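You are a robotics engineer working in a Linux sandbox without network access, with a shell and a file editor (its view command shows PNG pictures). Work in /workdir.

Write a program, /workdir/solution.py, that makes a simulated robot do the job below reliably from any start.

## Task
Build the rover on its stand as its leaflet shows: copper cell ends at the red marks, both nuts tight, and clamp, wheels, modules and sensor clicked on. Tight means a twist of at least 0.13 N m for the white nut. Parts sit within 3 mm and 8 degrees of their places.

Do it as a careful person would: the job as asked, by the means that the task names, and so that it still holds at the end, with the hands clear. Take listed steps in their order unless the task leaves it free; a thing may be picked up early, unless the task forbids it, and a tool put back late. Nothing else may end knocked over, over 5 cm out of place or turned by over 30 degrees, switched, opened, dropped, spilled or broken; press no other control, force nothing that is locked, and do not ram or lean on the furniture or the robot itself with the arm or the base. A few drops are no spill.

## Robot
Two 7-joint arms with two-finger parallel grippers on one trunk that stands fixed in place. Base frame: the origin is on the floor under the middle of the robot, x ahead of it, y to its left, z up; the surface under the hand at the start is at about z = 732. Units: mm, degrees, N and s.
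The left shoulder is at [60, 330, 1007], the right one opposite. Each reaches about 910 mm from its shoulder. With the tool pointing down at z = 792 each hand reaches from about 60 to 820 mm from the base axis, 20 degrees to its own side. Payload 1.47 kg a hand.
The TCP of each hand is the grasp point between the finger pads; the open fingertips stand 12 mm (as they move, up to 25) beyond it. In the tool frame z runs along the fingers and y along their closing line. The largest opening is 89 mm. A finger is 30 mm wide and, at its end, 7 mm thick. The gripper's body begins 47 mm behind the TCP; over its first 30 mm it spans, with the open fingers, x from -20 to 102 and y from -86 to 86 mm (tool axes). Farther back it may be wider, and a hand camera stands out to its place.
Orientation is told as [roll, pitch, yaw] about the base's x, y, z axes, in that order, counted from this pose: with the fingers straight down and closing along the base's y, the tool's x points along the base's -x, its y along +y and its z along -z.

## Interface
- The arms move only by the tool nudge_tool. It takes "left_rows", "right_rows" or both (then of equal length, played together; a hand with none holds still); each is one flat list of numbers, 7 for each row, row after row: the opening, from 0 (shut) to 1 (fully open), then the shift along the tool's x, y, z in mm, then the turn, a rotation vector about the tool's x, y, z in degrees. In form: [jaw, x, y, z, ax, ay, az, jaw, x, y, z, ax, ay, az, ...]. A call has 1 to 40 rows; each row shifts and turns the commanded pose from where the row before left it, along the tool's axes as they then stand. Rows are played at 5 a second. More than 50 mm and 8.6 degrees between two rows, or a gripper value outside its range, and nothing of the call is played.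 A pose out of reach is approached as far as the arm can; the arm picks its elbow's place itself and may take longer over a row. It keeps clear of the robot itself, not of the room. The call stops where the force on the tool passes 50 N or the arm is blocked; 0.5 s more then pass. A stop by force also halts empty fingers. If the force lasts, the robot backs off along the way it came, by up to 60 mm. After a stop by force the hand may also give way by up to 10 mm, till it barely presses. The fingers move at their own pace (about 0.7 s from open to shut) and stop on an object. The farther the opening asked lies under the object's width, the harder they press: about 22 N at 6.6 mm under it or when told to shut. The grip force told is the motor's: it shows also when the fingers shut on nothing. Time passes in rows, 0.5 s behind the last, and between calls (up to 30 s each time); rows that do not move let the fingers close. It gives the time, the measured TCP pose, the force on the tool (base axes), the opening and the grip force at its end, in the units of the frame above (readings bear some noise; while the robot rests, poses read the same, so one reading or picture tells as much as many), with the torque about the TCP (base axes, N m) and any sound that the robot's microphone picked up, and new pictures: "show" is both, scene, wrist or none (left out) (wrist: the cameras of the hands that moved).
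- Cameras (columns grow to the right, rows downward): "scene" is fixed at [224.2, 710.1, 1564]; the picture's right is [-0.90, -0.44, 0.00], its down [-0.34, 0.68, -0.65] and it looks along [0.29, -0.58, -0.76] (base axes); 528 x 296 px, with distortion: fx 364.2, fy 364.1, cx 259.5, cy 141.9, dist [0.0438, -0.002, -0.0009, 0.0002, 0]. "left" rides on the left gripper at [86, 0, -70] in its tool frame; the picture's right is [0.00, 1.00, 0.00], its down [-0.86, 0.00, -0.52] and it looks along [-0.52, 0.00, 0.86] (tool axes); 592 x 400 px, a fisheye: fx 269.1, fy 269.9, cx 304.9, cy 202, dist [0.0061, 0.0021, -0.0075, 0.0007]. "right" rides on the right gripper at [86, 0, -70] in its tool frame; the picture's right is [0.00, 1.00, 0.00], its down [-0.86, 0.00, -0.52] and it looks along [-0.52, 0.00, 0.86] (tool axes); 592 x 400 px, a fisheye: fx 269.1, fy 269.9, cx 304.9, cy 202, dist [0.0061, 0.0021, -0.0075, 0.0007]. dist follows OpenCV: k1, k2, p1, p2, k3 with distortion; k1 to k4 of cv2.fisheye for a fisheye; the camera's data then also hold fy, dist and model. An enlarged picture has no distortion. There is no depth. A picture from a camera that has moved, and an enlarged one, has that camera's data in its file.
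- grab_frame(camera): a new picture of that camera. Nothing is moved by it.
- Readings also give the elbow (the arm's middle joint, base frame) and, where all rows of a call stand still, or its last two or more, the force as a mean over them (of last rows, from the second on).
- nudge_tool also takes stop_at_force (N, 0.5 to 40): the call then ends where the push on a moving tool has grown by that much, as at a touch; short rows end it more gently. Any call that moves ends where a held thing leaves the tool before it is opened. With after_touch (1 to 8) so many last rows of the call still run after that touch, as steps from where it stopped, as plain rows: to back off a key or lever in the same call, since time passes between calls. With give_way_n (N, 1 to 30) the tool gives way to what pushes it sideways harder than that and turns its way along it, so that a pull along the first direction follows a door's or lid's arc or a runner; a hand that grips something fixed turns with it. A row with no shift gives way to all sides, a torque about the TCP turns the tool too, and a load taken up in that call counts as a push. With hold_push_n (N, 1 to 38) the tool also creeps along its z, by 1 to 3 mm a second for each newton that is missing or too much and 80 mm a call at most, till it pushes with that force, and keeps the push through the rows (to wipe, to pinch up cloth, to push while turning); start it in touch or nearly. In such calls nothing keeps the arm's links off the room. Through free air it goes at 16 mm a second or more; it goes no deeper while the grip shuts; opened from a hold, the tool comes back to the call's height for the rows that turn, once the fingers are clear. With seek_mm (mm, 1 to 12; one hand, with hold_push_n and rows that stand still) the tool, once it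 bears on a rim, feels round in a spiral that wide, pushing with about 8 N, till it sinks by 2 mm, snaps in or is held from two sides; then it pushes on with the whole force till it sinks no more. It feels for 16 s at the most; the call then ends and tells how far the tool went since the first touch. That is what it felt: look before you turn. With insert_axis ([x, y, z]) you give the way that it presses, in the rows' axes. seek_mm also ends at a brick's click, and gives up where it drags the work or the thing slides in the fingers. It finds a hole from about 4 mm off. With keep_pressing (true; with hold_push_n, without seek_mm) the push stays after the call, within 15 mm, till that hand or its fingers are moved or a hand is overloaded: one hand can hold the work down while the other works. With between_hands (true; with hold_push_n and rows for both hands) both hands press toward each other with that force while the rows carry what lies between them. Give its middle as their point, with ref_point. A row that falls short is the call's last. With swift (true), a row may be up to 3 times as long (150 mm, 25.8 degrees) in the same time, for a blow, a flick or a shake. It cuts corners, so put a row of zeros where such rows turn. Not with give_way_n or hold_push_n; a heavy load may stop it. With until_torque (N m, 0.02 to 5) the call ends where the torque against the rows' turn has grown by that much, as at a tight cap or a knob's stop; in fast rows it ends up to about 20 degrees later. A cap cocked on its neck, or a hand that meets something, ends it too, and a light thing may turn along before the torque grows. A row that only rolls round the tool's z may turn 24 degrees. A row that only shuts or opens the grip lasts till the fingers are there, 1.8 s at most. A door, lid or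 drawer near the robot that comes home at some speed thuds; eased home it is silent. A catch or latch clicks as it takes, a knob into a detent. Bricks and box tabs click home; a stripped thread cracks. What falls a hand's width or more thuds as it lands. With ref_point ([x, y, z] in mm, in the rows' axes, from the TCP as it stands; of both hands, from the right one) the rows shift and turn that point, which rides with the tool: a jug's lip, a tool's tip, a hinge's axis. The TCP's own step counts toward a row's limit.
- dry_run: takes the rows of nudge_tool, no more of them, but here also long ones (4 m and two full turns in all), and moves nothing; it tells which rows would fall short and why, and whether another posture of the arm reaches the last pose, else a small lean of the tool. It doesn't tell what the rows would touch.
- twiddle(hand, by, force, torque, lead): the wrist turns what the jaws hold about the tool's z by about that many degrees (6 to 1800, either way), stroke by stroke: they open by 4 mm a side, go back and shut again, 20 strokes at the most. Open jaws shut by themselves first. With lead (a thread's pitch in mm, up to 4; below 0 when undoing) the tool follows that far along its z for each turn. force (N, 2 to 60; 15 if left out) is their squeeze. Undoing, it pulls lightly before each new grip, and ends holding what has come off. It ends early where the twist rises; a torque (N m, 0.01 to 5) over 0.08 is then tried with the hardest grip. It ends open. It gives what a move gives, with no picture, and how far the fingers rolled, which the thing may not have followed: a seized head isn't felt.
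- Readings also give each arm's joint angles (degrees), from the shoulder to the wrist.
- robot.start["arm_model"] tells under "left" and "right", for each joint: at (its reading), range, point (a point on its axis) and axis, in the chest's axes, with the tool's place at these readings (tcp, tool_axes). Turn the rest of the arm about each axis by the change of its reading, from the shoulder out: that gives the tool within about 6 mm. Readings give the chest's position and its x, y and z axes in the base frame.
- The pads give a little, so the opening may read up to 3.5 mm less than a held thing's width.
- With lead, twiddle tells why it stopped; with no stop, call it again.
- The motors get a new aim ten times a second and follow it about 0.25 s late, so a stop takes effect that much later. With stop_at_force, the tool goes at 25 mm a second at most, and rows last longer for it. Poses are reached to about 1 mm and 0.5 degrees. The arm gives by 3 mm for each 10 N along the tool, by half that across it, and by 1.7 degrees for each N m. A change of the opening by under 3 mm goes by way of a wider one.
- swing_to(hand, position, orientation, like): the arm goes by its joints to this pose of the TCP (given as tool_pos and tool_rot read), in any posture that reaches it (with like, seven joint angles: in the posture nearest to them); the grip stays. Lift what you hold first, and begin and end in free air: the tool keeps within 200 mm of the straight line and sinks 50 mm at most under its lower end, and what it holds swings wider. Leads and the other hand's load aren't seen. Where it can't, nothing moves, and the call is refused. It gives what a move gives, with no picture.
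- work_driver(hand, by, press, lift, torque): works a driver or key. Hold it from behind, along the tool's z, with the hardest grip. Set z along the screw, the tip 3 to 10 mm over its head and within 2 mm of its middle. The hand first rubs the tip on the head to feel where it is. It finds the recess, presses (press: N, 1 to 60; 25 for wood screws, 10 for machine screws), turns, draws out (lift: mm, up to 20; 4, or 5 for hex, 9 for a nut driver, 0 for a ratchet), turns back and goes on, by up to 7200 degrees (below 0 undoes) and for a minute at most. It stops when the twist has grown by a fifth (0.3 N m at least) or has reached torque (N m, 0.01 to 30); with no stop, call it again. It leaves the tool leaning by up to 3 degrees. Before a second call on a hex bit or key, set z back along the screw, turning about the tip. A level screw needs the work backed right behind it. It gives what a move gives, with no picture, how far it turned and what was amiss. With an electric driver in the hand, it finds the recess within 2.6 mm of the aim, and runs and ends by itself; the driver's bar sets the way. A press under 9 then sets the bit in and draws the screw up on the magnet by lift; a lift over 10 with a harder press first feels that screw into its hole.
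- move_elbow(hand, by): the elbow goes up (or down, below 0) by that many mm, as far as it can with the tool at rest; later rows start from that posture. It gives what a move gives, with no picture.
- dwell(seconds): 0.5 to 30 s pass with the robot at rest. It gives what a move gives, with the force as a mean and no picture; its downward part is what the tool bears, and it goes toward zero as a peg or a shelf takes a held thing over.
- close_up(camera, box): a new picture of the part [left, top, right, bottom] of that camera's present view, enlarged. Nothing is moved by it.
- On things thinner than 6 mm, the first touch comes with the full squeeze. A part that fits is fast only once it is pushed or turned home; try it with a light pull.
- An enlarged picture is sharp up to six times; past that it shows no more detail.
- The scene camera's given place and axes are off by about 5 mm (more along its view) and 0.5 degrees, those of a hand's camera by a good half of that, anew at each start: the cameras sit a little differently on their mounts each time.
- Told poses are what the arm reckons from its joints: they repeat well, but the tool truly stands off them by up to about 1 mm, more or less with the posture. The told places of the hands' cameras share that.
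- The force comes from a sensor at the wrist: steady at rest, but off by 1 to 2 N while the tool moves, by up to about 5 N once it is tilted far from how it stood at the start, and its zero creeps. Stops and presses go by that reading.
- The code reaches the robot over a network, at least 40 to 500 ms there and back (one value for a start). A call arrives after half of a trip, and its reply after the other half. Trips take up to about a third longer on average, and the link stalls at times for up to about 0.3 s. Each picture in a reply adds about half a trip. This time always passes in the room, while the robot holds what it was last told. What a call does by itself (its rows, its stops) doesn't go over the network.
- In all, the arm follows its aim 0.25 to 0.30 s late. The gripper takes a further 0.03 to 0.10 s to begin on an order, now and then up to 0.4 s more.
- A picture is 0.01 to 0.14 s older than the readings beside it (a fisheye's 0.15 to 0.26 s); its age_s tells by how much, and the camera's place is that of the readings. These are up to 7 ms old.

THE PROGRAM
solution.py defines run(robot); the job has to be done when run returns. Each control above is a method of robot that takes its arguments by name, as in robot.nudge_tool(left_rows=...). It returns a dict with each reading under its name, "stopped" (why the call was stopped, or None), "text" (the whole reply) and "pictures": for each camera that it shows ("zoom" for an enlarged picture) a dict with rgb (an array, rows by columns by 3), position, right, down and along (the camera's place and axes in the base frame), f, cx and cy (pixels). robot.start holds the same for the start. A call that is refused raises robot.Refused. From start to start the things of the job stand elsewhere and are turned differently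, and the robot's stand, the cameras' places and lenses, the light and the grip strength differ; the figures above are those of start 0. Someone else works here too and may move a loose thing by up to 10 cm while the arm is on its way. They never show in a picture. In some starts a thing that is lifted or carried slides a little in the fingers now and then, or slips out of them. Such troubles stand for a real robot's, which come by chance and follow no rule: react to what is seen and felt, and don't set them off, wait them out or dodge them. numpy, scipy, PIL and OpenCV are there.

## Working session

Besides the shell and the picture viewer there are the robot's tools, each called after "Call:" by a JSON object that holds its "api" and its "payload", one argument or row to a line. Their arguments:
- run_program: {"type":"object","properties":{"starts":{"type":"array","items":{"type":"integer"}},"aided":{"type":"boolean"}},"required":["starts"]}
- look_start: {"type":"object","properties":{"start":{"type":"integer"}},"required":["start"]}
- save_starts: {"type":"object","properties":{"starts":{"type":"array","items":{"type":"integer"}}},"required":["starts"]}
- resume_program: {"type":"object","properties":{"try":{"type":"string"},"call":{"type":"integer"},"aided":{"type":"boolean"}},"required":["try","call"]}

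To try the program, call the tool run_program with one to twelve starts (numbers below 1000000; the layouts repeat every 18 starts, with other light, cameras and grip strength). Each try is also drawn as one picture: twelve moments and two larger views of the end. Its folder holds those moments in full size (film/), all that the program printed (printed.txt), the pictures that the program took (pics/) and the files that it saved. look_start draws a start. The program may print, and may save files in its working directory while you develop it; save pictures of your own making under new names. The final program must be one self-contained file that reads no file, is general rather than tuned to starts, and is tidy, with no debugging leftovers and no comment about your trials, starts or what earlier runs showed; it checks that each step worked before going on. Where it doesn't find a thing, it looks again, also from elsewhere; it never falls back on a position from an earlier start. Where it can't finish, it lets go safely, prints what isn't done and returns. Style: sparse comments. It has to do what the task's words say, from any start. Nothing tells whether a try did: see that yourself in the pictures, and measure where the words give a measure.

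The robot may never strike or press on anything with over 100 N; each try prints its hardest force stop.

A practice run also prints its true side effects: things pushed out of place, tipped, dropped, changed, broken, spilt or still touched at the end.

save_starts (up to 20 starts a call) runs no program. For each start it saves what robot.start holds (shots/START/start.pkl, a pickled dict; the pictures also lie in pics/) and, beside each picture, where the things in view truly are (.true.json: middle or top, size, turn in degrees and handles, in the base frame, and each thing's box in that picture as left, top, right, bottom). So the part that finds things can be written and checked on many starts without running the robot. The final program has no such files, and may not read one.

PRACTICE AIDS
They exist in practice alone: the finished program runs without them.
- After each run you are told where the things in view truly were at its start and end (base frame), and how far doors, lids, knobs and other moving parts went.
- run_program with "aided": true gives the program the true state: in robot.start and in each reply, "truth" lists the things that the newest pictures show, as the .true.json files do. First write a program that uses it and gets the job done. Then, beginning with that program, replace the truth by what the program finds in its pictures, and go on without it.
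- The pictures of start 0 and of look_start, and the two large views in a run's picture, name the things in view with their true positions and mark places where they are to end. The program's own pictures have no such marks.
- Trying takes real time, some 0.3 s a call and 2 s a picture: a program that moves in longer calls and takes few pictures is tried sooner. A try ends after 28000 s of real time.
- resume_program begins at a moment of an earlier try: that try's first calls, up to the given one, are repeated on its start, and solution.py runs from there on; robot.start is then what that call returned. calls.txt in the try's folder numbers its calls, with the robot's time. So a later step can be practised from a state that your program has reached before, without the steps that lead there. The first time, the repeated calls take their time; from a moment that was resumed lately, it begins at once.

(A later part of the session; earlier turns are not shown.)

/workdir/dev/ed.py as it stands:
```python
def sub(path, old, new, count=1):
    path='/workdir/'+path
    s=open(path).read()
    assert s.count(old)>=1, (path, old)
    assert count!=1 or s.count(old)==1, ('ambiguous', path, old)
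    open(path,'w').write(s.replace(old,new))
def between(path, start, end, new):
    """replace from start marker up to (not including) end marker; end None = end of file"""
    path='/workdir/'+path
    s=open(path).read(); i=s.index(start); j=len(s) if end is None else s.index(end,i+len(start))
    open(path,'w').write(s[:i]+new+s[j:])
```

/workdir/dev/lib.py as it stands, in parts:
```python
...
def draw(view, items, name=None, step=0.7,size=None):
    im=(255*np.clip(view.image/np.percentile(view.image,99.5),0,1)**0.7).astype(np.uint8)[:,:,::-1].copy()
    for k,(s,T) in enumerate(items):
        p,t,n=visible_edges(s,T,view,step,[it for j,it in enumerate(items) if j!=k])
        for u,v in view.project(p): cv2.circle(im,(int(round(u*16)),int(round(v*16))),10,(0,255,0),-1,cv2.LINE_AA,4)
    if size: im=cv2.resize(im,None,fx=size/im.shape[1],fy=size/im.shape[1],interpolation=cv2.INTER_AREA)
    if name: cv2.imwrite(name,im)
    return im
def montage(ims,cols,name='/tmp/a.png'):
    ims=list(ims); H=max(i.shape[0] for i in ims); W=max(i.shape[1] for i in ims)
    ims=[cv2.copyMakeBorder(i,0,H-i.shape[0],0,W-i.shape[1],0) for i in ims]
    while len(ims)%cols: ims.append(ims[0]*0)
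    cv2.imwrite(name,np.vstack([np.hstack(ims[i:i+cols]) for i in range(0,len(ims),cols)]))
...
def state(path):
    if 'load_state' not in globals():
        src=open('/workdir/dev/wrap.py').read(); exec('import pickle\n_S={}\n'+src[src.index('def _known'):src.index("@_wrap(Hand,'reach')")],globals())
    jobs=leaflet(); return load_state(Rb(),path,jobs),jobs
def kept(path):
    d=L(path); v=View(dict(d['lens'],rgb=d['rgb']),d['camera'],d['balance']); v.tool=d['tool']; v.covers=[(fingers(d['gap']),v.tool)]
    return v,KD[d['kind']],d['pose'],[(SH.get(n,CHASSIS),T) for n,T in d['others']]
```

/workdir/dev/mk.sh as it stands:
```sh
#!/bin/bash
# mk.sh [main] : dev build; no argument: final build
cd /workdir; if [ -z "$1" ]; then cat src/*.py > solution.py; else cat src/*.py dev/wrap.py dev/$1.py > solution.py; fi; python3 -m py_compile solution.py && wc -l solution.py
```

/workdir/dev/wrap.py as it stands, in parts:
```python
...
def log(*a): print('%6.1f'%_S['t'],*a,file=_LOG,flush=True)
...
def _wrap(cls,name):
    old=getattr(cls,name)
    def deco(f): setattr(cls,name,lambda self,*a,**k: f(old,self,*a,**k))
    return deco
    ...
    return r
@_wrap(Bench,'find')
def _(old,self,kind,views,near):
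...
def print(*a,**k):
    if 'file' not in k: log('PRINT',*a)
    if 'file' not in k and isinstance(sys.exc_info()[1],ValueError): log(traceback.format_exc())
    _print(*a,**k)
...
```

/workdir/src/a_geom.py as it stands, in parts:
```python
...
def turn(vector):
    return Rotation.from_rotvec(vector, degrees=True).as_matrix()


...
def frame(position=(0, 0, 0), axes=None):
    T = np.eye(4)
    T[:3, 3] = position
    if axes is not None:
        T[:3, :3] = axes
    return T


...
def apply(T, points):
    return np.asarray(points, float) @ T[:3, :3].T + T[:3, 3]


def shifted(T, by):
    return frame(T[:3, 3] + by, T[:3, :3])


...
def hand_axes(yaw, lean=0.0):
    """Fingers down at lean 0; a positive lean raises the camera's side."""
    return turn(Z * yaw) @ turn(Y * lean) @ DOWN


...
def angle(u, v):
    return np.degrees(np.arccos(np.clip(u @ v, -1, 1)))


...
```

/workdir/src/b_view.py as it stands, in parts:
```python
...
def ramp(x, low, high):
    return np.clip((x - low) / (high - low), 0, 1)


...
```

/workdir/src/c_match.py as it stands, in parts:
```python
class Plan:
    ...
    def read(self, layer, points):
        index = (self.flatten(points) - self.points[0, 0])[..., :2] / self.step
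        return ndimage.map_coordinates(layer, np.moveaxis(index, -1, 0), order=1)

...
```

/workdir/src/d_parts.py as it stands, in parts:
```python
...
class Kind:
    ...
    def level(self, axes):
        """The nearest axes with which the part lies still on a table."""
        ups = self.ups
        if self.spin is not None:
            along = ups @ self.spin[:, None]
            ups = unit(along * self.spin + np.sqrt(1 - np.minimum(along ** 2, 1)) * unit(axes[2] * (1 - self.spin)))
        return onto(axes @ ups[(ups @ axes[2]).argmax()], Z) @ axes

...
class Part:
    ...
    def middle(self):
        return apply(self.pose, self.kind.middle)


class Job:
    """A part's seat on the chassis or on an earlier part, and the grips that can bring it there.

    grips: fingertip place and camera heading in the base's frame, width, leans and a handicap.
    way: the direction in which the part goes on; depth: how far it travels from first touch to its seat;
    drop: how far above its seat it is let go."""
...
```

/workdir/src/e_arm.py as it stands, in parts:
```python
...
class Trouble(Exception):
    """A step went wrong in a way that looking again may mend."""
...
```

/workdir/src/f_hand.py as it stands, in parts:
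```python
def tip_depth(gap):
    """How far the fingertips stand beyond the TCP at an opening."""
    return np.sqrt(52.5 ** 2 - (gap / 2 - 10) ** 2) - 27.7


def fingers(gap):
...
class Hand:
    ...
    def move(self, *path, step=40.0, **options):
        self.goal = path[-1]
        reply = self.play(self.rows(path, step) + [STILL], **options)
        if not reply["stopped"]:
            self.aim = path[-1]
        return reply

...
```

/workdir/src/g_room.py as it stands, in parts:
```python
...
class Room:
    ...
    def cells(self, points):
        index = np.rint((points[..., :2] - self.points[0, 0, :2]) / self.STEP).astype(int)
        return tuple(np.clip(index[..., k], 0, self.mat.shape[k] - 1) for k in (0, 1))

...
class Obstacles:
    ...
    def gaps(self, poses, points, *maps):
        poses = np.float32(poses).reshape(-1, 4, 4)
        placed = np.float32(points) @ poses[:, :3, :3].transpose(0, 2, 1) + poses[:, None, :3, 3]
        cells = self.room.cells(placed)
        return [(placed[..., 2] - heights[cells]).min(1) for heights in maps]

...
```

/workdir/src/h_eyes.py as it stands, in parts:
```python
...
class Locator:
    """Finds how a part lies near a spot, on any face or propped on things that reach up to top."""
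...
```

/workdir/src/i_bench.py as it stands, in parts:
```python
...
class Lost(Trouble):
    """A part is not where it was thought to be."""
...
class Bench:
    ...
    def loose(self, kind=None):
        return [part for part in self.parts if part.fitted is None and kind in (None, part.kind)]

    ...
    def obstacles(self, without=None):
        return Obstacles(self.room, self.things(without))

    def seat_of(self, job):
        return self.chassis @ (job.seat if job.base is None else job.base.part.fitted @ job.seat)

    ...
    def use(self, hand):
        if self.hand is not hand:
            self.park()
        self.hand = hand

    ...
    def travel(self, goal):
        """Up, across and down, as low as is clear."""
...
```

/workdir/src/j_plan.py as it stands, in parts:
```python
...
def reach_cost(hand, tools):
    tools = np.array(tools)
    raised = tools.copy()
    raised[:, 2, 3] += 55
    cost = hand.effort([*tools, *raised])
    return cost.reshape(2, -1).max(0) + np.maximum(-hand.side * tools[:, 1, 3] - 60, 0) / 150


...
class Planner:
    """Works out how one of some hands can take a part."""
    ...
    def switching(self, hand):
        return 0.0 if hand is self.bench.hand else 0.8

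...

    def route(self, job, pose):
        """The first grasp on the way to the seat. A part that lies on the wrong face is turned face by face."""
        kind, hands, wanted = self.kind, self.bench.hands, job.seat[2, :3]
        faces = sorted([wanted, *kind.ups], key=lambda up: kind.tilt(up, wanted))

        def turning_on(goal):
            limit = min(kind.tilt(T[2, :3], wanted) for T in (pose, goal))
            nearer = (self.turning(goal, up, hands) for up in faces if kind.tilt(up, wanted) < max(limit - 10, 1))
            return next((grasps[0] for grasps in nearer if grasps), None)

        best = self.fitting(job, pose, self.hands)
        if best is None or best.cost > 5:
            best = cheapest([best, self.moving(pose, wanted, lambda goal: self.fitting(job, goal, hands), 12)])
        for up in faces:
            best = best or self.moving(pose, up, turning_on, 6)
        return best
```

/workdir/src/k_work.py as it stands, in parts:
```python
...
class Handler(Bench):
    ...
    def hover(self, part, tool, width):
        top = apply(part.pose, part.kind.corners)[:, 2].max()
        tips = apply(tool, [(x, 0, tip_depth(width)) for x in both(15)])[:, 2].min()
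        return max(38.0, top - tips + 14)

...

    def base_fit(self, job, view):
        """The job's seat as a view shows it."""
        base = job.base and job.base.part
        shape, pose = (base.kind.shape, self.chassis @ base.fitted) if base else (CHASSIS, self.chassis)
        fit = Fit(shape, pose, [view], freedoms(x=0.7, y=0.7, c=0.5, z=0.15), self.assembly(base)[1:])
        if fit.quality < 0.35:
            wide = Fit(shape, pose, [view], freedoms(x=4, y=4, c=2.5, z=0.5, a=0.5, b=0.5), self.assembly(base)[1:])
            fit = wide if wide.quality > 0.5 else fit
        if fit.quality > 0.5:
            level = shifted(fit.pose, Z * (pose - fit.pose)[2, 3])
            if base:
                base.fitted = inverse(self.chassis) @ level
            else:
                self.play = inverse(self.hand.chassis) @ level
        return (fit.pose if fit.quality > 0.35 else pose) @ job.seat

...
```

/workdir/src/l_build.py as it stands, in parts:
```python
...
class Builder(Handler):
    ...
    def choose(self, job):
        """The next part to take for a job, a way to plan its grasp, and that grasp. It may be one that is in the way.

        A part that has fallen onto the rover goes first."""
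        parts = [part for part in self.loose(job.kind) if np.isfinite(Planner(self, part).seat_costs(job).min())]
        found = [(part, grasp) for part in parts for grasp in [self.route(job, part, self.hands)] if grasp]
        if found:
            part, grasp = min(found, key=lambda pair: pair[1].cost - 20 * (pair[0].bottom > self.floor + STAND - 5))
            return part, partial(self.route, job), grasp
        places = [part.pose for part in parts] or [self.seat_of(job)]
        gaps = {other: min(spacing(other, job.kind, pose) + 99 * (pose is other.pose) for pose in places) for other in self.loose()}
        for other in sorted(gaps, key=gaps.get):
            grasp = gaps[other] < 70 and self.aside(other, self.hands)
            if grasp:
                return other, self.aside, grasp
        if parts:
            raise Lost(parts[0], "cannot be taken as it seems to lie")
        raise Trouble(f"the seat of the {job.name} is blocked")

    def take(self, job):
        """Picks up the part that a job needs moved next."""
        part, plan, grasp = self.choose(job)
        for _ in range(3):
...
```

```bash
cd /workdir && cat > /tmp/e.py <<'EOF'
exec(open('/workdir/dev/ed.py').read())
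sub('src/j_plan.py','''    def route(self, job, pose):
''','''    def shoving(self):
        """A hand, and the poses of its shut fingers before and after a push that brings the part into the open."""
        part, around, pushes = self.part, self.around, []
        points = apply(part.pose, self.kind.points)
        for yaw in range(0, 360, 15):
            ahead, across, up = ((points - part.middle * (1, 1, 0)) @ turn(Z * yaw)).T
            way = turn(Z * yaw)[:, 0]
            blocked = around.gaps([shifted(part.pose, way * by + 3 * Z) for by in (6, 14, 22, 30)], self.kind.points, around.tight)[0] < 0
            cramped = blocked @ (1, 2, 3, 4) + 2 * ramp(self.space[self.bench.room.cells(points + 30 * way)].min(), 25, 0)
            for height, roll in itertools.product(np.arange(up.min() + 3, up.max() - 3, 4), range(0, 360, 90)):
                behind = ahead[(up > height) & (np.abs(across) < 15)].min(initial=0) - 19
                start = frame(np.r_[part.middle[:2], height + tip_depth(0)] + way * behind, hand_axes(yaw + roll))
                pushes.append((cramped + (height - up.min()) / 15, start, shifted(start, way * (35 + 7 * (roll % 180 > 0)))))
        if not pushes:
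            return None
        cost, starts, ends = map(np.array, zip(*pushes))
        cost += self.bench.obstacles().cost(starts, 0) + around.cost((starts + ends) / 2, 0) + around.cost(ends, 0)
        order = np.argsort(cost)[:40]
        totals = np.array([cost[order] + reach_cost(hand, starts[order]) + self.switching(hand) for hand in self.hands])
        side, k = np.unravel_index(totals.argmin(), totals.shape)
        return (self.hands[side], starts[order[k]], ends[order[k]]) if np.isfinite(totals.min()) else None

    def route(self, job, pose):
''')
sub('src/k_work.py','''    def base_fit(self, job, view):
''','''    def shove(self, part):
        """Pushes a part that cannot be taken into the open, if there is a way; it then has to be found again."""
        push = Planner(self, part, self.hands).shoving()
        if push:
            hand, start, end = push
            self.use(hand)
            hand.opening = 0
            self.travel(shifted(start, Z * self.hover(part, start, 0)))
            if not hand.move(start, step=5, stop_at_force=4)["stopped"]:
                hand.move(end, step=4, stop_at_force=5)
                part.pose = shifted(part.pose, (hand.pose - start)[:3, 3] * (0.7, 0.7, 0))
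            raise Lost(part, "had to be pushed clear")

    def base_fit(self, job, view):
''')
sub('src/l_build.py','''        places = [part.pose for part in parts] or [self.seat_of(job)]
''','''        if parts and parts[0].propped:
            self.shove(parts[0])
        places = [part.pose for part in parts] or [self.seat_of(job)]
''')
sub('src/l_build.py','''        if parts:
            raise Lost(parts[0], "cannot be taken as it seems to lie")
        raise Trouble(f"the seat of the {job.name} is blocked")
''','''        if parts:
            self.shove(parts[0])
            raise Lost(parts[0], "cannot be taken as it seems to lie")
        if gaps and min(gaps.values()) < 30:
            self.shove(min(gaps, key=gaps.get))
        raise Trouble(f"the seat of the {job.name} is blocked")
''')
sub('src/d_parts.py','''        return apply(self.pose, self.kind.middle)


class Job''','''        return apply(self.pose, self.kind.middle)

    @property
    def propped(self):
        return angle(self.pose[2, :3], self.kind.level(self.pose[:3, :3])[2]) > 15


class Job''')
EOF
python3 /tmp/e.py && cat > dev/t27.py <<'EOF'
exec(open('/workdir/dev/lib.py').read())
b,jobs=state('/workdir/runs/017_start4/state_377.gz')
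for n in (99,):
    v,kind,pose,others=kept('/workdir/runs/017_start4/v%03d.pkl'%n)
    views=[kept('/workdir/runs/017_start4/v%03d.pkl'%k)[0] for k in (97,98,99)]
    fit=Locator(kind,apply(pose,kind.middle),views,others,b.floor,790).fit()
    part=b.loose(kind)[0]; part.pose=fit.pose; print(part.middle,part.propped,part.bottom)
    t=time.time(); r=Planner(b,part,b.hands).shoving(); print(time.time()-t,r and (r[0].name,r[1],r[2]))
    v=views[0]
    ims=[draw(v,[(kind.shape,part.pose),(fingers(0),r[1])],size=500) for v in views]; montage(ims,3)
for p in b.loose():
    r=Planner(b,p,b.hands).shoving(); print(p.kind.name,p.middle,p.propped,r and (r[0].name,r[1][:3,3],(r[2]-r[1])[:3,3]))
EOF
python3 dev/t27.py
```

```text
[448.27 -39.78 753.42] True 732.4095450806368
0.2759521007537842 ('right', array([[  0.97,  -0.26,   0.  , 414.95],
       [ -0.26,  -0.97,   0.  , -30.85],
       [  0.  ,   0.  ,  -1.  , 784.83],
       [  0.  ,   0.  ,   0.  ,   1.  ]]), array([[  0.97,  -0.26,   0.  , 448.76],
       [ -0.26,  -0.97,   0.  , -39.91],
       [  0.  ,   0.  ,  -1.  , 784.83],
       [  0.  ,   0.  ,   0.  ,   1.  ]]))
wheel [526.34 273.18 741.25] False ('left', array([554.91, 322.67, 760.08]), array([-17.5 , -30.31,   0.  ]))
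wheel [400.34 277.18 741.25] False ('right', array([350.34, 263.78, 760.08]), array([33.81,  9.06,  0.  ]))
motor [608.34 265.18 749.79] False ('left', array([595.32, 313.75, 760.08]), array([  9.06, -33.81,   0.  ]))
cell [ 424.34 -220.82  743.32] False ('right', array([ 465.2 , -209.87,  767.08]), array([-40.57, -10.87,   0.  ]))
cell [368.34 -52.82 743.32] False ('right', array([396.14, -25.02, 767.08]), array([-29.7, -29.7,   0. ]))
controller [ 642.34 -168.82  740.21] False ('right', array([ 623.89, -200.78,  760.08]), array([21.  , 36.37,  0.  ]))
nut [ 414.34 -130.82  740.24] False ('right', array([ 443.21, -114.15,  760.08]), array([-30.31, -17.5 ,   0.  ]))
sensor [448.27 -39.78 753.42] True ('right', array([414.95, -30.85, 784.83]), array([33.81, -9.06,  0.  ]))
clamp [350.34 181.18 737.59] False ('right', array([350.34, 121.77, 760.08]), array([ 0., 42.,  0.]))
cell [438.29  54.41 738.94] False ('right', array([409.71,  82.99, 762.64]), array([ 24.75, -24.75,   0.  ]))
```

View /tmp/a.png

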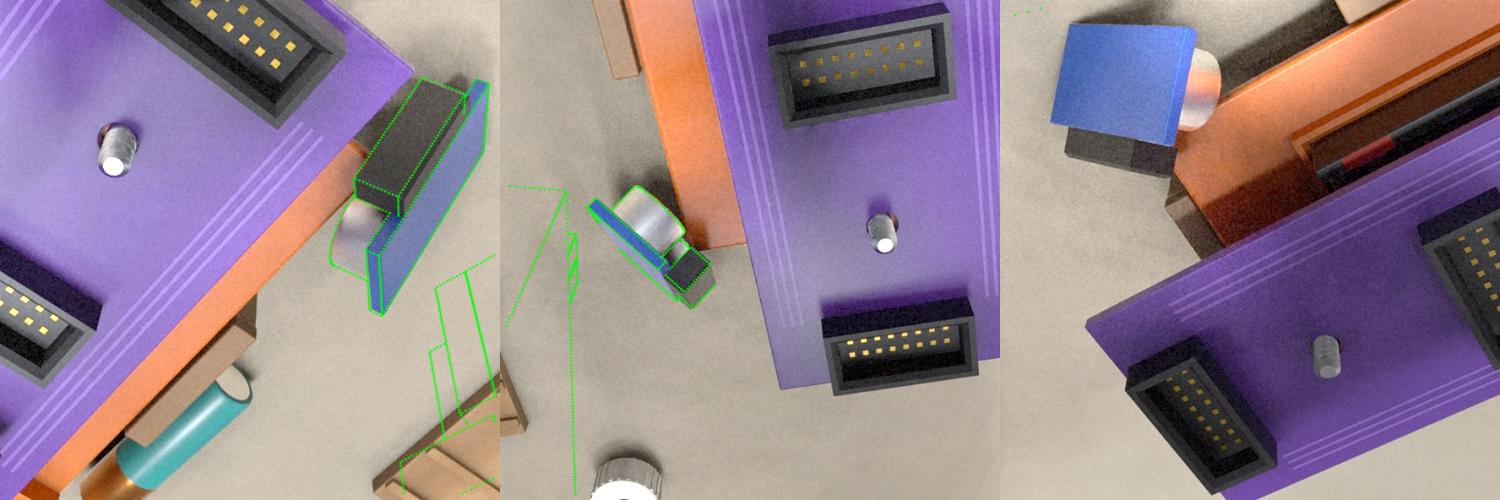

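```bash
cd /workdir && cat >> /tmp/w.py <<'EOF'
EOF
python3 - <<'EOF'
exec(open('/workdir/dev/ed.py').read())
sub('dev/wrap.py',"@_wrap(Bench,'find')","""@_wrap(Handler,'shove')
def _(old,self,part):
    log('SHOVE',part.kind.name,part.middle,'up',part.pose[2,:3]); return old(self,part)
@_wrap(Bench,'find')""")
EOF
dev/mk.sh full; timeout 900 python3 dev/t11.py 1 2>&1 | tail -25
```

```text
2328 solution.py
start 1 [600.22 -51.33 756.95] 16
   [l 5.9 45>-30 by 184]; left mo l0.0; [l 7.5 -10>65 by 32]; right m l0.0; clamp l0.0; [l 4.2 -30>60 by 17]; left wh l0.0; [ASIDE holder l 1.7 0>0 by 174]; [l 5.1 -30>60 by 121]; right w l0.0; holder l0.1; cell 1 l0.1; cell 2 l0.4; cell 3 r1.0; cell 4 r0.8; deck r1.3; rear nu r0.0; front n r1.0; driver r1.5; control r0.0; sensor r2.7 8.1s
```

Call:
{"api": "run_program", "payload": {
  "starts": [40,43,47,48,50,51,52,53]
}}

```text
start 40: the program ran to its end; ended at 1592 s after 627 calls; force stops 0; side effects: none; picture: runs/018_start40/film.png
truly, at the start (base frame, mm): gear motor middle [610.0, 262.0, 749.0], turned -118.0 degrees; gear motor middle [583.0, 182.0, 749.0], turned -32.0 degrees; battery holder middle [427.0, 103.0, 739.0], turned -2.0 degrees; dry cell middle [340.0, 58.0, 739.0], turned -170.0 degrees; dry cell middle [398.0, -14.0, 743.0], turned -76.0 degrees; dry cell middle [371.0, -53.0, 744.0], turned -90.0 degrees; dry cell middle [424.0, -224.0, 739.0], turned -104.0 degrees; deck board middle [623.0, 53.0, 747.0], turned -79.0 degrees; motor clamp middle [343.0, 178.0, 736.0], turned -26.0 degrees; rover wheel middle [401.0, 275.0, 740.0], turned -154.0 degrees; rover wheel middle [525.0, 272.0, 740.0], turned 45.0 degrees; white nut middle [486.0, -129.0, 739.0], turned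 -111.0 degrees; white nut middle [415.0, -131.0, 739.0], turned -95.0 degrees; driver module middle [599.0, -77.0, 742.0], turned 99.0 degrees; controller module middle [642.0, -171.0, 739.0], turned -29.0 degrees; range sensor middle [464.0, -90.0, 746.0], turned 85.0 degrees
truly, at the end (base frame, mm): gear motor middle [541.0, 101.0, 772.0], turned -90.0 degrees; gear motor middle [460.0, 101.0, 769.0], turned -89.0 degrees; battery holder middle [501.0, 25.0, 767.0], turned 90.0 degrees; dry cell middle [500.0, 17.0, 771.0], turned -92.0 degrees; dry cell middle [500.0, -1.0, 771.0], turned 90.0 degrees; deck board middle [501.0, 13.0, 789.0], turned -90.0 degrees; motor clamp middle [500.0, 101.0, 786.0], turned 90.0 degrees; rover wheel middle [445.0, 121.0, 768.0], turned 79.0 degrees; rover wheel middle [556.0, 121.0, 773.0], turned 93.0 degrees; white nut middle [500.0, 77.0, 794.0], turned -97.0 degrees; white nut middle [500.0, -26.0, 794.0], turned 144.0 degrees; driver module middle [500.0, 43.0, 799.0], turned -89.0 degrees; controller module middle [501.0, 10.0, 796.0], turned 91.0 degrees; range sensor middle [501.0, -54.0, 803.0], turned -91.0 degrees; key brush middle [458.0, -295.0, 768.0], turned -90.0 degrees; gel tub middle [348.0, -295.0, 749.0], turned -90.0 degrees
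survey: the right camera did not make out the chassis
front nut: the front nut did not come tight
front nut: the front nut did not come tight
front nut: the front nut sits askew
front nut: the nut slipped out of the fingers
front nut: the front nut sits askew
The rover is built.
t 1592.3 calls 627 cpu 154

start 43: the program ran to its end; ended at 1298 s after 482 calls; force stops 0; side effects: none; picture: runs/018_start43/film.png
truly, at the start (base frame, mm): gear motor middle [392.0, 75.0, 749.0], turned -91.0 degrees; gear motor middle [638.0, 160.0, 749.0], turned 176.0 degrees; battery holder middle [462.0, 71.0, 739.0], turned -90.0 degrees; dry cell middle [450.0, -34.0, 742.0], turned -37.0 degrees; dry cell middle [364.0, -88.0, 739.0], turned -166.0 degrees; dry cell middle [420.0, -81.0, 744.0], turned -85.0 degrees; dry cell middle [393.0, -219.0, 739.0], turned -69.0 degrees; deck board middle [678.0, -12.0, 747.0], turned -77.0 degrees; motor clamp middle [439.0, 147.0, 736.0], turned -95.0 degrees; rover wheel middle [413.0, 227.0, 740.0], turned -6.0 degrees; rover wheel middle [522.0, 209.0, 740.0], turned -77.0 degrees; white nut middle [505.0, -148.0, 739.0], turned -120.0 degrees; white nut middle [480.0, -242.0, 739.0], turned -68.0 degrees; driver module middle [565.0, -167.0, 742.0], turned 52.0 degrees; controller module middle [529.0, -244.0, 739.0], turned 118.0 degrees; range sensor middle [593.0, -218.0, 746.0], turned -124.0 degrees
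truly, at the end (base frame, mm): gear motor middle [509.0, 51.0, 769.0], turned -89.0 degrees; gear motor middle [591.0, 52.0, 769.0], turned -89.0 degrees; battery holder middle [551.0, -25.0, 765.0], turned -89.0 degrees; dry cell middle [551.0, -33.0, 769.0], turned -89.0 degrees; dry cell middle [551.0, -51.0, 769.0], turned 91.0 degrees; deck board middle [551.0, -37.0, 787.0], turned -89.0 degrees; motor clamp middle [550.0, 51.0, 785.0], turned -89.0 degrees; rover wheel middle [493.0, 70.0, 769.0], turned -89.0 degrees; rover wheel middle [605.0, 72.0, 769.0], turned 91.0 degrees; white nut middle [550.0, 27.0, 792.0], turned -111.0 degrees; white nut middle [552.0, -76.0, 792.0], turned -175.0 degrees; driver module middle [551.0, -7.0, 797.0], turned -89.0 degrees; controller module middle [551.0, -41.0, 794.0], turned 91.0 degrees; range sensor middle [552.0, -105.0, 800.0], turned -89.0 degrees; gel tub middle [398.0, -345.0, 749.0], turned -90.0 degrees; key brush middle [508.0, -345.0, 768.0], turned -90.0 degrees
The rover is built.
t 1298.0 calls 482 cpu 93

start 47: the program ran to its end; ended at 1272 s after 459 calls; force stops 0; side effects: none; picture: runs/018_start47/film.png
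truly, at the start (base frame, mm): gear motor middle [666.0, 364.0, 749.0], turned -12.0 degrees; gear motor middle [743.0, 246.0, 749.0], turned -137.0 degrees; battery holder middle [470.0, 149.0, 739.0], turned -87.0 degrees; dry cell middle [471.0, 73.0, 744.0], turned -90.0 degrees; dry cell middle [471.0, 33.0, 744.0], turned -90.0 degrees; dry cell middle [471.0, -3.0, 744.0], turned -90.0 degrees; dry cell middle [471.0, -43.0, 744.0], turned -90.0 degrees; deck board middle [731.0, 91.0, 747.0], turned -93.0 degrees; motor clamp middle [570.0, 240.0, 736.0], turned 94.0 degrees; rover wheel middle [445.0, 318.0, 740.0], turned 58.0 degrees; rover wheel middle [553.0, 336.0, 740.0], turned -143.0 degrees; white nut middle [446.0, -141.0, 739.0], turned -166.0 degrees; white nut middle [627.0, -34.0, 739.0], turned -122.0 degrees; driver module middle [619.0, -114.0, 742.0], turned 53.0 degrees; controller module middle [540.0, -51.0, 739.0], turned -143.0 degrees; range sensor middle [736.0, -131.0, 746.0], turned 96.0 degrees
truly, at the end (base frame, mm): gear motor middle [641.0, 152.0, 769.0], turned -89.0 degrees; gear motor middle [559.0, 151.0, 769.0], turned -89.0 degrees; battery holder middle [601.0, 76.0, 765.0], turned 91.0 degrees; dry cell middle [601.0, 67.0, 769.0], turned -90.0 degrees; dry cell middle [600.0, 102.0, 769.0], turned -90.0 degrees; deck board middle [602.0, 64.0, 787.0], turned -89.0 degrees; motor clamp middle [601.0, 151.0, 785.0], turned 91.0 degrees; rover wheel middle [544.0, 171.0, 769.0], turned 91.0 degrees; rover wheel middle [656.0, 172.0, 769.0], turned 91.0 degrees; white nut middle [601.0, 127.0, 792.0], turned -135.0 degrees; white nut middle [602.0, 24.0, 792.0], turned -168.0 degrees; driver module middle [601.0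, 94.0, 797.0], turned -89.0 degrees; controller module middle [602.0, 60.0, 793.0], turned -90.0 degrees; range sensor middle [603.0, -4.0, 800.0], turned -90.0 degrees; gel tub middle [448.0, -245.0, 749.0], turned -90.0 degrees; spray cap middle [506.0, -245.0, 743.0], turned -90.0 degrees
front nut: the nut has shifted
The rover is built.
t 1272.1 calls 459 cpu 64

start 48: the program ran to its end; ended at 1414 s after 532 calls; force stops 0; side effects: none; picture: runs/018_start48/film.png
truly, at the start (base frame, mm): gear motor middle [534.0, 215.0, 749.0], turned -10.0 degrees; gear motor middle [599.0, 259.0, 749.0], turned 1.0 degrees; battery holder middle [393.0, 94.0, 739.0], turned -19.0 degrees; dry cell middle [368.0, 21.0, 744.0], turned -90.0 degrees; dry cell middle [371.0, -17.0, 744.0], turned -90.0 degrees; dry cell middle [371.0, -53.0, 744.0], turned -90.0 degrees; dry cell middle [348.0, -149.0, 739.0], turned -141.0 degrees; deck board middle [614.0, 34.0, 747.0], turned -83.0 degrees; motor clamp middle [418.0, 192.0, 736.0], turned -107.0 degrees; rover wheel middle [341.0, 269.0, 740.0], turned 75.0 degrees; rover wheel middle [435.0, 272.0, 740.0], turned -151.0 degrees; white nut middle [461.0, -146.0, 739.0], turned -20.0 degrees; white nut middle [403.0, -159.0, 739.0], turned -94.0 degrees; driver module middle [554.0, -97.0, 742.0], turned -58.0 degrees; controller module middle [441.0, -76.0, 739.0], turned -54.0 degrees; range sensor middle [421.0, -220.0, 746.0], turned 74.0 degrees
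truly, at the end (base frame, mm): gear motor middle [460.0, 100.0, 769.0], turned -90.0 degrees; gear motor middle [542.0, 100.0, 769.0], turned -90.0 degrees; battery holder middle [501.0, 25.0, 765.0], turned -90.0 degrees; dry cell middle [501.0, 33.0, 769.0], turned 90.0 degrees; dry cell middle [502.0, -1.0, 769.0], turned 90.0 degrees; deck board middle [501.0, 13.0, 787.0], turned -90.0 degrees; motor clamp middle [501.0, 101.0, 785.0], turned -90.0 degrees; rover wheel middle [445.0, 120.0, 769.0], turned 90.0 degrees; rover wheel middle [557.0, 121.0, 769.0], turned 90.0 degrees; white nut middle [501.0, 77.0, 792.0], turned -67.0 degrees; white nut middle [501.0, -26.0, 792.0], turned -66.0 degrees; driver module middle [501.0, 43.0, 797.0], turned 90.0 degrees; controller module middle [501.0, 9.0, 794.0], turned -89.0 degrees; range sensor middle [501.0, -55.0, 800.0], turned -90.0 degrees; key brush middle [458.0, -295.0, 768.0], turned -90.0 degrees; gel tub middle [348.0, -295.0, 749.0], turned -90.0 degrees
left motor: the motor has slid in the fingers
holder: the holder slipped out of the fingers
The rover is built.
t 1413.7 calls 532 cpu 136

start 50: the program ran to its end; ended at 1212 s after 469 calls; force stops 0; side effects: none; picture: runs/018_start50/film.png
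truly, at the start (base frame, mm): gear motor middle [468.0, 20.0, 749.0], turned -68.0 degrees; gear motor middle [659.0, 214.0, 749.0], turned 12.0 degrees; battery holder middle [689.0, 129.0, 739.0], turned -13.0 degrees; dry cell middle [471.0, -77.0, 744.0], turned -90.0 degrees; dry cell middle [471.0, -117.0, 744.0], turned -90.0 degrees; dry cell middle [415.0, -189.0, 739.0], turned -108.0 degrees; dry cell middle [496.0, -276.0, 739.0], turned -124.0 degrees; deck board middle [741.0, -148.0, 743.0], turned -93.0 degrees; motor clamp middle [533.0, 15.0, 736.0], turned 9.0 degrees; rover wheel middle [480.0, 147.0, 740.0], turned -10.0 degrees; rover wheel middle [569.0, 159.0, 740.0], turned 91.0 degrees; white nut middle [465.0, -326.0, 739.0], turned 128.0 degrees; white nut middle [511.0, -333.0, 738.0], turned -42.0 degrees; driver module middle [580.0, -236.0, 742.0], turned 142.0 degrees; controller module middle [730.0, -305.0, 739.0], turned -48.0 degrees; range sensor middle [579.0, -181.0, 746.0], turned -93.0 degrees
truly, at the end (base frame, mm): gear motor middle [641.0, 2.0, 769.0], turned -89.0 degrees; gear motor middle [560.0, 1.0, 769.0], turned -89.0 degrees; battery holder middle [601.0, -75.0, 765.0], turned 90.0 degrees; dry cell middle [601.0, -49.0, 769.0], turned -89.0 degrees; dry cell middle [601.0, -66.0, 769.0], turned 91.0 degrees; dry cell middle [602.0, -101.0, 769.0], turned 91.0 degrees; deck board middle [602.0, -87.0, 787.0], turned -89.0 degrees; motor clamp middle [601.0, 1.0, 785.0], turned 90.0 degrees; rover wheel middle [545.0, 21.0, 769.0], turned -89.0 degrees; rover wheel middle [656.0, 22.0, 769.0], turned 91.0 degrees; white nut middle [601.0, -23.0, 792.0], turned 101.0 degrees; white nut middle [602.0,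 -126.0, 792.0], turned -164.0 degrees; driver module middle [601.0, -57.0, 797.0], turned -89.0 degrees; controller module middle [602.0, -91.0, 794.0], turned -89.0 degrees; range sensor middle [603.0, -155.0, 800.0], turned -90.0 degrees; gel tub middle [448.0, -395.0, 749.0], turned -90.0 degrees
The rover is built.
t 1212.1 calls 469 cpu 79

start 51: the program ran to its end; ended at 293 s after 142 calls; force stops 0; side effects: none; picture: runs/018_start51/film.png
truly, at the start (base frame, mm): gear motor middle [779.0, 176.0, 749.0], turned 92.0 degrees; gear motor middle [705.0, 260.0, 749.0], turned 48.0 degrees; battery holder middle [539.0, 109.0, 739.0], turned -162.0 degrees; dry cell middle [458.0, -5.0, 739.0], turned 161.0 degrees; dry cell middle [521.0, -17.0, 744.0], turned -90.0 degrees; dry cell middle [476.0, -69.0, 739.0], turned -115.0 degrees; dry cell middle [610.0, -164.0, 739.0], turned -19.0 degrees; deck board middle [775.0, -12.0, 745.0], turned -94.0 degrees; motor clamp middle [459.0, 198.0, 736.0], turned 179.0 degrees; rover wheel middle [520.0, 284.0, 740.0], turned -25.0 degrees; rover wheel middle [562.0, 198.0, 740.0], turned 78.0 degrees; white nut middle [568.0, -107.0, 739.0], turned 86.0 degrees; white nut middle [517.0, -180.0, 739.0], turned 95.0 degrees; driver module middle [625.0, -108.0, 742.0], turned 86.0 degrees; controller module middle [741.0, -183.0, 739.0], turned 94.0 degrees; range sensor middle [724.0, -143.0, 746.0], turned -97.0 degrees
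truly, at the end (base frame, mm): gear motor middle [779.0, 176.0, 749.0], turned 92.0 degrees; gear motor middle [692.0, 101.0, 769.0], turned -90.0 degrees; battery holder middle [539.0, 109.0, 739.0], turned -162.0 degrees; dry cell middle [458.0, -5.0, 739.0], turned 161.0 degrees; dry cell middle [521.0, -17.0, 744.0], turned -90.0 degrees; dry cell middle [476.0, -69.0, 739.0], turned -115.0 degrees; dry cell middle [610.0, -164.0, 739.0], turned -19.0 degrees; deck board middle [775.0, -12.0, 745.0], turned -94.0 degrees; rover wheel middle [520.0, 284.0, 740.0], turned -25.0 degrees; rover wheel middle [562.0, 198.0, 740.0], turned 78.0 degrees; white nut middle [568.0, -107.0, 739.0], turned 86.0 degrees; white nut middle [517.0, -180.0, 739.0], turned 95.0 degrees; driver module middle [625.0, -108.0, 742.0], turned 86.0 degrees; controller module middle [741.0, -183.0, 739.0], turned 94.0 degrees; range sensor middle [724.0, -143.0, 746.0], turned -97.0 degrees; gel tub middle [498.0, -295.0, 749.0], turned -90.0 degrees
right motor: the left hand did not arrive (None)
right motor: the left hand did not arrive (None)
right motor: the left hand did not arrive (None)
right motor: the left hand did not arrive (None)
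right motor: the left hand did not arrive (None)
right motor: the left hand did not arrive (None)
right motor: the left hand did not arrive (None)
right motor: the left hand did not arrive (None)
right motor: the left hand did not arrive (None)
right motor: the left hand did not arrive (None)
right motor: the left hand did not arrive (None)
right motor: the left hand did not arrive (None)
Stopped, as the left hand did not arrive (None). Not done: right motor, clamp, left wheel, right wheel, holder, cell 1, cell 2, cell 3, cell 4, deck, rear nut, front nut, driver, controller, sensor
t 293.1 calls 142 cpu 38

start 52: the program ran to its end; ended at 1262 s after 457 calls; force stops 0; side effects: none; picture: runs/018_start52/film.png
truly, at the start (base frame, mm): gear motor middle [406.0, 114.0, 749.0], turned -40.0 degrees; gear motor middle [684.0, 370.0, 749.0], turned 4.0 degrees; battery holder middle [588.0, 260.0, 739.0], turned 117.0 degrees; dry cell middle [462.0, 234.0, 739.0], turned 48.0 degrees; dry cell middle [332.0, 47.0, 742.0], turned -66.0 degrees; dry cell middle [371.0, -3.0, 744.0], turned -90.0 degrees; dry cell middle [371.0, -43.0, 744.0], turned -90.0 degrees; deck board middle [609.0, 82.0, 747.0], turned -86.0 degrees; motor clamp middle [348.0, 195.0, 736.0], turned 88.0 degrees; rover wheel middle [311.0, 351.0, 740.0], turned 49.0 degrees; rover wheel middle [457.0, 317.0, 740.0], turned -170.0 degrees; white nut middle [343.0, -86.0, 739.0], turned -177.0 degrees; white nut middle [516.0, -144.0, 739.0], turned -115.0 degrees; driver module middle [503.0, -84.0, 742.0], turned -45.0 degrees; controller module middle [353.0, -140.0, 739.0], turned -50.0 degrees; range sensor middle [638.0, -67.0, 746.0], turned -52.0 degrees
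truly, at the end (base frame, mm): gear motor middle [459.0, 150.0, 769.0], turned -89.0 degrees; gear motor middle [541.0, 152.0, 769.0], turned -89.0 degrees; battery holder middle [501.0, 75.0, 765.0], turned -89.0 degrees; dry cell middle [502.0, 49.0, 769.0], turned 91.0 degrees; dry cell middle [501.0, 102.0, 769.0], turned -89.0 degrees; deck board middle [502.0, 63.0, 787.0], turned -89.0 degrees; motor clamp middle [500.0, 151.0, 785.0], turned 91.0 degrees; rover wheel middle [444.0, 170.0, 769.0], turned 91.0 degrees; rover wheel middle [555.0, 172.0, 769.0], turned -89.0 degrees; white nut middle [500.0, 127.0, 792.0], turned 136.0 degrees; white nut middle [502.0, 24.0, 792.0], turned -84.0 degrees; driver module middle [501.0, 93.0, 797.0], turned 91.0 degrees; controller module middle [502.0, 59.0, 793.0], turned -89.0 degrees; range sensor middle [503.0, -5.0, 800.0], turned -89.0 degrees; cleaning caddy middle [474.0, -405.0, 744.0], turned -90.0 degrees; key brush middle [458.0, -245.0, 768.0], turned -90.0 degrees
The rover is built.
t 1262.3 calls 457 cpu 79

start 53: the program ran to its end; ended at 1285 s after 464 calls; force stops 0; side effects: none; picture: runs/018_start53/film.png
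truly, at the start (base frame, mm): gear motor middle [600.0, 69.0, 749.0], turned 37.0 degrees; gear motor middle [574.0, 148.0, 749.0], turned -73.0 degrees; battery holder middle [348.0, 27.0, 739.0], turned -83.0 degrees; dry cell middle [391.0, -56.0, 743.0], turned 131.0 degrees; dry cell middle [309.0, -173.0, 739.0], turned -46.0 degrees; dry cell middle [371.0, -153.0, 744.0], turned -90.0 degrees; dry cell middle [371.0, -193.0, 744.0], turned -90.0 degrees; deck board middle [616.0, -150.0, 743.0], turned -80.0 degrees; motor clamp middle [455.0, 109.0, 736.0], turned 109.0 degrees; rover wheel middle [398.0, 190.0, 740.0], turned 150.0 degrees; rover wheel middle [500.0, 178.0, 740.0], turned 5.0 degrees; white nut middle [343.0, -312.0, 739.0], turned 151.0 degrees; white nut middle [488.0, -294.0, 739.0], turned -101.0 degrees; driver module middle [431.0, -216.0, 742.0], turned 91.0 degrees; controller module middle [576.0, -274.0, 739.0], turned -1.0 degrees; range sensor middle [487.0, -213.0, 746.0], turned -80.0 degrees
truly, at the end (base frame, mm): gear motor middle [460.0, 1.0, 769.0], turned -90.0 degrees; gear motor middle [542.0, 2.0, 769.0], turned -89.0 degrees; battery holder middle [502.0, -75.0, 765.0], turned -90.0 degrees; dry cell middle [502.0, -49.0, 769.0], turned -89.0 degrees; dry cell middle [501.0, -67.0, 769.0], turned 90.0 degrees; deck board middle [502.0, -87.0, 787.0], turned -90.0 degrees; motor clamp middle [501.0, 1.0, 785.0], turned 89.0 degrees; rover wheel middle [445.0, 21.0, 769.0], turned 90.0 degrees; rover wheel middle [557.0, 22.0, 769.0], turned 91.0 degrees; white nut middle [502.0, -126.0, 792.0], turned -17.0 degrees; white nut middle [501.0, -23.0, 792.0], turned -178.0 degrees; driver module middle [502.0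, -57.0, 797.0], turned -89.0 degrees; controller module middle [502.0, -91.0, 793.0], turned 90.0 degrees; range sensor middle [502.0, -155.0, 800.0], turned -90.0 degrees; key brush middle [458.0, -395.0, 768.0], turned -90.0 degrees; gel tub middle [348.0, -395.0, 749.0], turned -90.0 degrees
driver: the fingers met something beside the driver
driver: the fingers met something beside the driver
driver: the fingers met something beside the driver
driver: the fingers met something beside the driver
The rover is built.
t 1285.1 calls 464 cpu 60
```

```bash
cd /workdir && tail -45 runs/018_start51/log.txt | cut -c1-330 | head -60
```

```text
chest position: [-0.1, 0.1, 1007.0]
chest axes: [[1.0, 0.0, 0.0], [0.0, 1.0, 0.0], [0.0, 0.0, 1.0]]
 232.2 PRINT right motor: the left hand did not arrive (None)
 239.2 inspect motor [780.54 177.44 749.18] up [-0. -0.  1.] moved [0.3 0.1] [0.62, 0.61] v011
 239.2 PICK #118 motor left cost 7.9 w 64 open 77 lean -20 ('to', 55, array([653., 256., 743.]))
 245.0 REACH [  9.9   -5.3  -15.49  -5.82  -4.09 108.04] [771.09 176.85 803.63] [ 5.8 77.5  9.6 18.7  4.5 85.8 81.4] (array([[  15.89,   49.21,   -3.77,   78.52,   -4.58,   33.14, -160.74]]), array([1.38])) er_gap: 88.7
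right_grasp_force: 0.0
right_joint angles: [-21.7, -29.0, 4.7, 130.3, 2.4, 78.7, -77.8]
right_elbow: [-27.7, -289.9, 1288.9]
left joints allow a turn about the tool's z of: [260.0, -90.0]
chest position: [-0.1, 0.1, 1007.0]
chest axes: [[1.0, 0.0, 0.0], [0.0, 1.0, 0.0], [0.0, 0.0, 1.0]]
 245.0 PRINT right motor: the left hand did not arrive (None)
 252.2 inspect motor [780.59 177.54 749.2 ] up [-0. -0.  1.] moved [0.1 0. ] [0.63, 0.62] v012
 252.2 PICK #124 motor left cost 9.4 w 64 open 77 lean -20 ('to', 55, array([653., 256., 743.]))
 257.8 REACH [  9.3   -5.82 -15.    -5.19  -4.45 106.07] [771.13 176.96 803.65] [ 5.3 76.3 10.9 21.   3.4 84.7 83.4] (array([[  15.87,   49.2 ,   -3.75,   78.52,   -4.57,   33.13, -160.8 ]]), array([1.39])) er_gap: 88.7
right_grasp_force: 0.0
right_joint angles: [-21.7, -29.0, 4.7, 130.3, 2.4, 78.7, -77.8]
right_elbow: [-27.7, -289.9, 1288.9]
left joints allow a turn about the tool's z of: [260.0, -90.0]
chest position: [-0.1, 0.1, 1007.0]
chest axes: [[1.0, 0.0, 0.0], [0.0, 1.0, 0.0], [0.0, 0.0, 1.0]]
 257.8 PRINT right motor: the left hand did not arrive (None)
 265.0 inspect motor [780.35 177.44 749.19] up [-0. -0.  1.] moved [0.3 0. ] [0.62, 0.61] v013
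 265.0 PICK #130 motor left cost 10.9 w 64 open 77 lean -20 ('to', 55, array([653., 256., 743.]))
 270.9 REACH [  9.31  -5.07 -15.13  -5.54  -4.58 106.37] [770.89 176.85 803.64] [ 5.5 76.6 10.7 20.4  3.3 84.9 83.3] (array([[  15.9 ,   49.17,   -3.77,   78.6 ,   -4.59,   33.11, -160.72]]), array([1.38])) er_gap: 88.7
right_grasp_force: 0.2
right_joint angles: [-21.7, -29.0, 4.6, 130.3, 2.4, 78.7, -77.8]
right_elbow: [-27.7, -289.9, 1288.9]
left joints allow a turn about the tool's z of: [260.0, -90.0]
chest position: [-0.1, 0.1, 1007.0]
chest axes: [[1.0, 0.0, 0.0], [0.0, 1.0, 0.0], [0.0, 0.0, 1.0]]
 270.9 PRINT right motor: the left hand did not arrive (None)
 278.1 inspect motor [780.34 177.62 749.16] up [ 0. -0.  1.] moved [0.2 0. ] [0.62, 0.61] v014
 278.1 PICK #136 motor left cost 12.4 w 64 open 77 lean -20 ('to', 55, array([653., 256., 743.]))
 283.8 REACH [  7.98  -6.53 -15.31  -5.33  -4.46 105.88] [770.88 177.02 803.61] [ 5.2 75.8 10.6 22.   3.6 84.  83.6] (array([[  15.89,   49.16,   -3.78,   78.61,   -4.6 ,   33.1 , -160.72]]), array([1.38])) er_gap: 88.7
right_grasp_force: 0.1
right_joint angles: [-21.7, -29.0, 4.6, 130.3, 2.4, 78.7, -77.8]
right_elbow: [-28.2, -291.0, 1289.2]
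left joints allow a turn about the tool's z of: [260.0, -90.0]
chest position: [-0.1, 0.1, 1007.0]
chest axes: [[1.0, 0.0, 0.0], [0.0, 1.0, 0.0], [0.0, 0.0, 1.0]]
 283.8 PRINT right motor: the left hand did not arrive (None)
 283.8 PRINT Stopped, as the left hand did not arrive (None). Not done: right motor, clamp, left wheel, right wheel, holder, cell 1, cell 2, cell 3, cell 4, deck, rear nut, front nut, driver, controller, sensor
 293.1 PRINT t 293.1 calls 142 cpu 38
```

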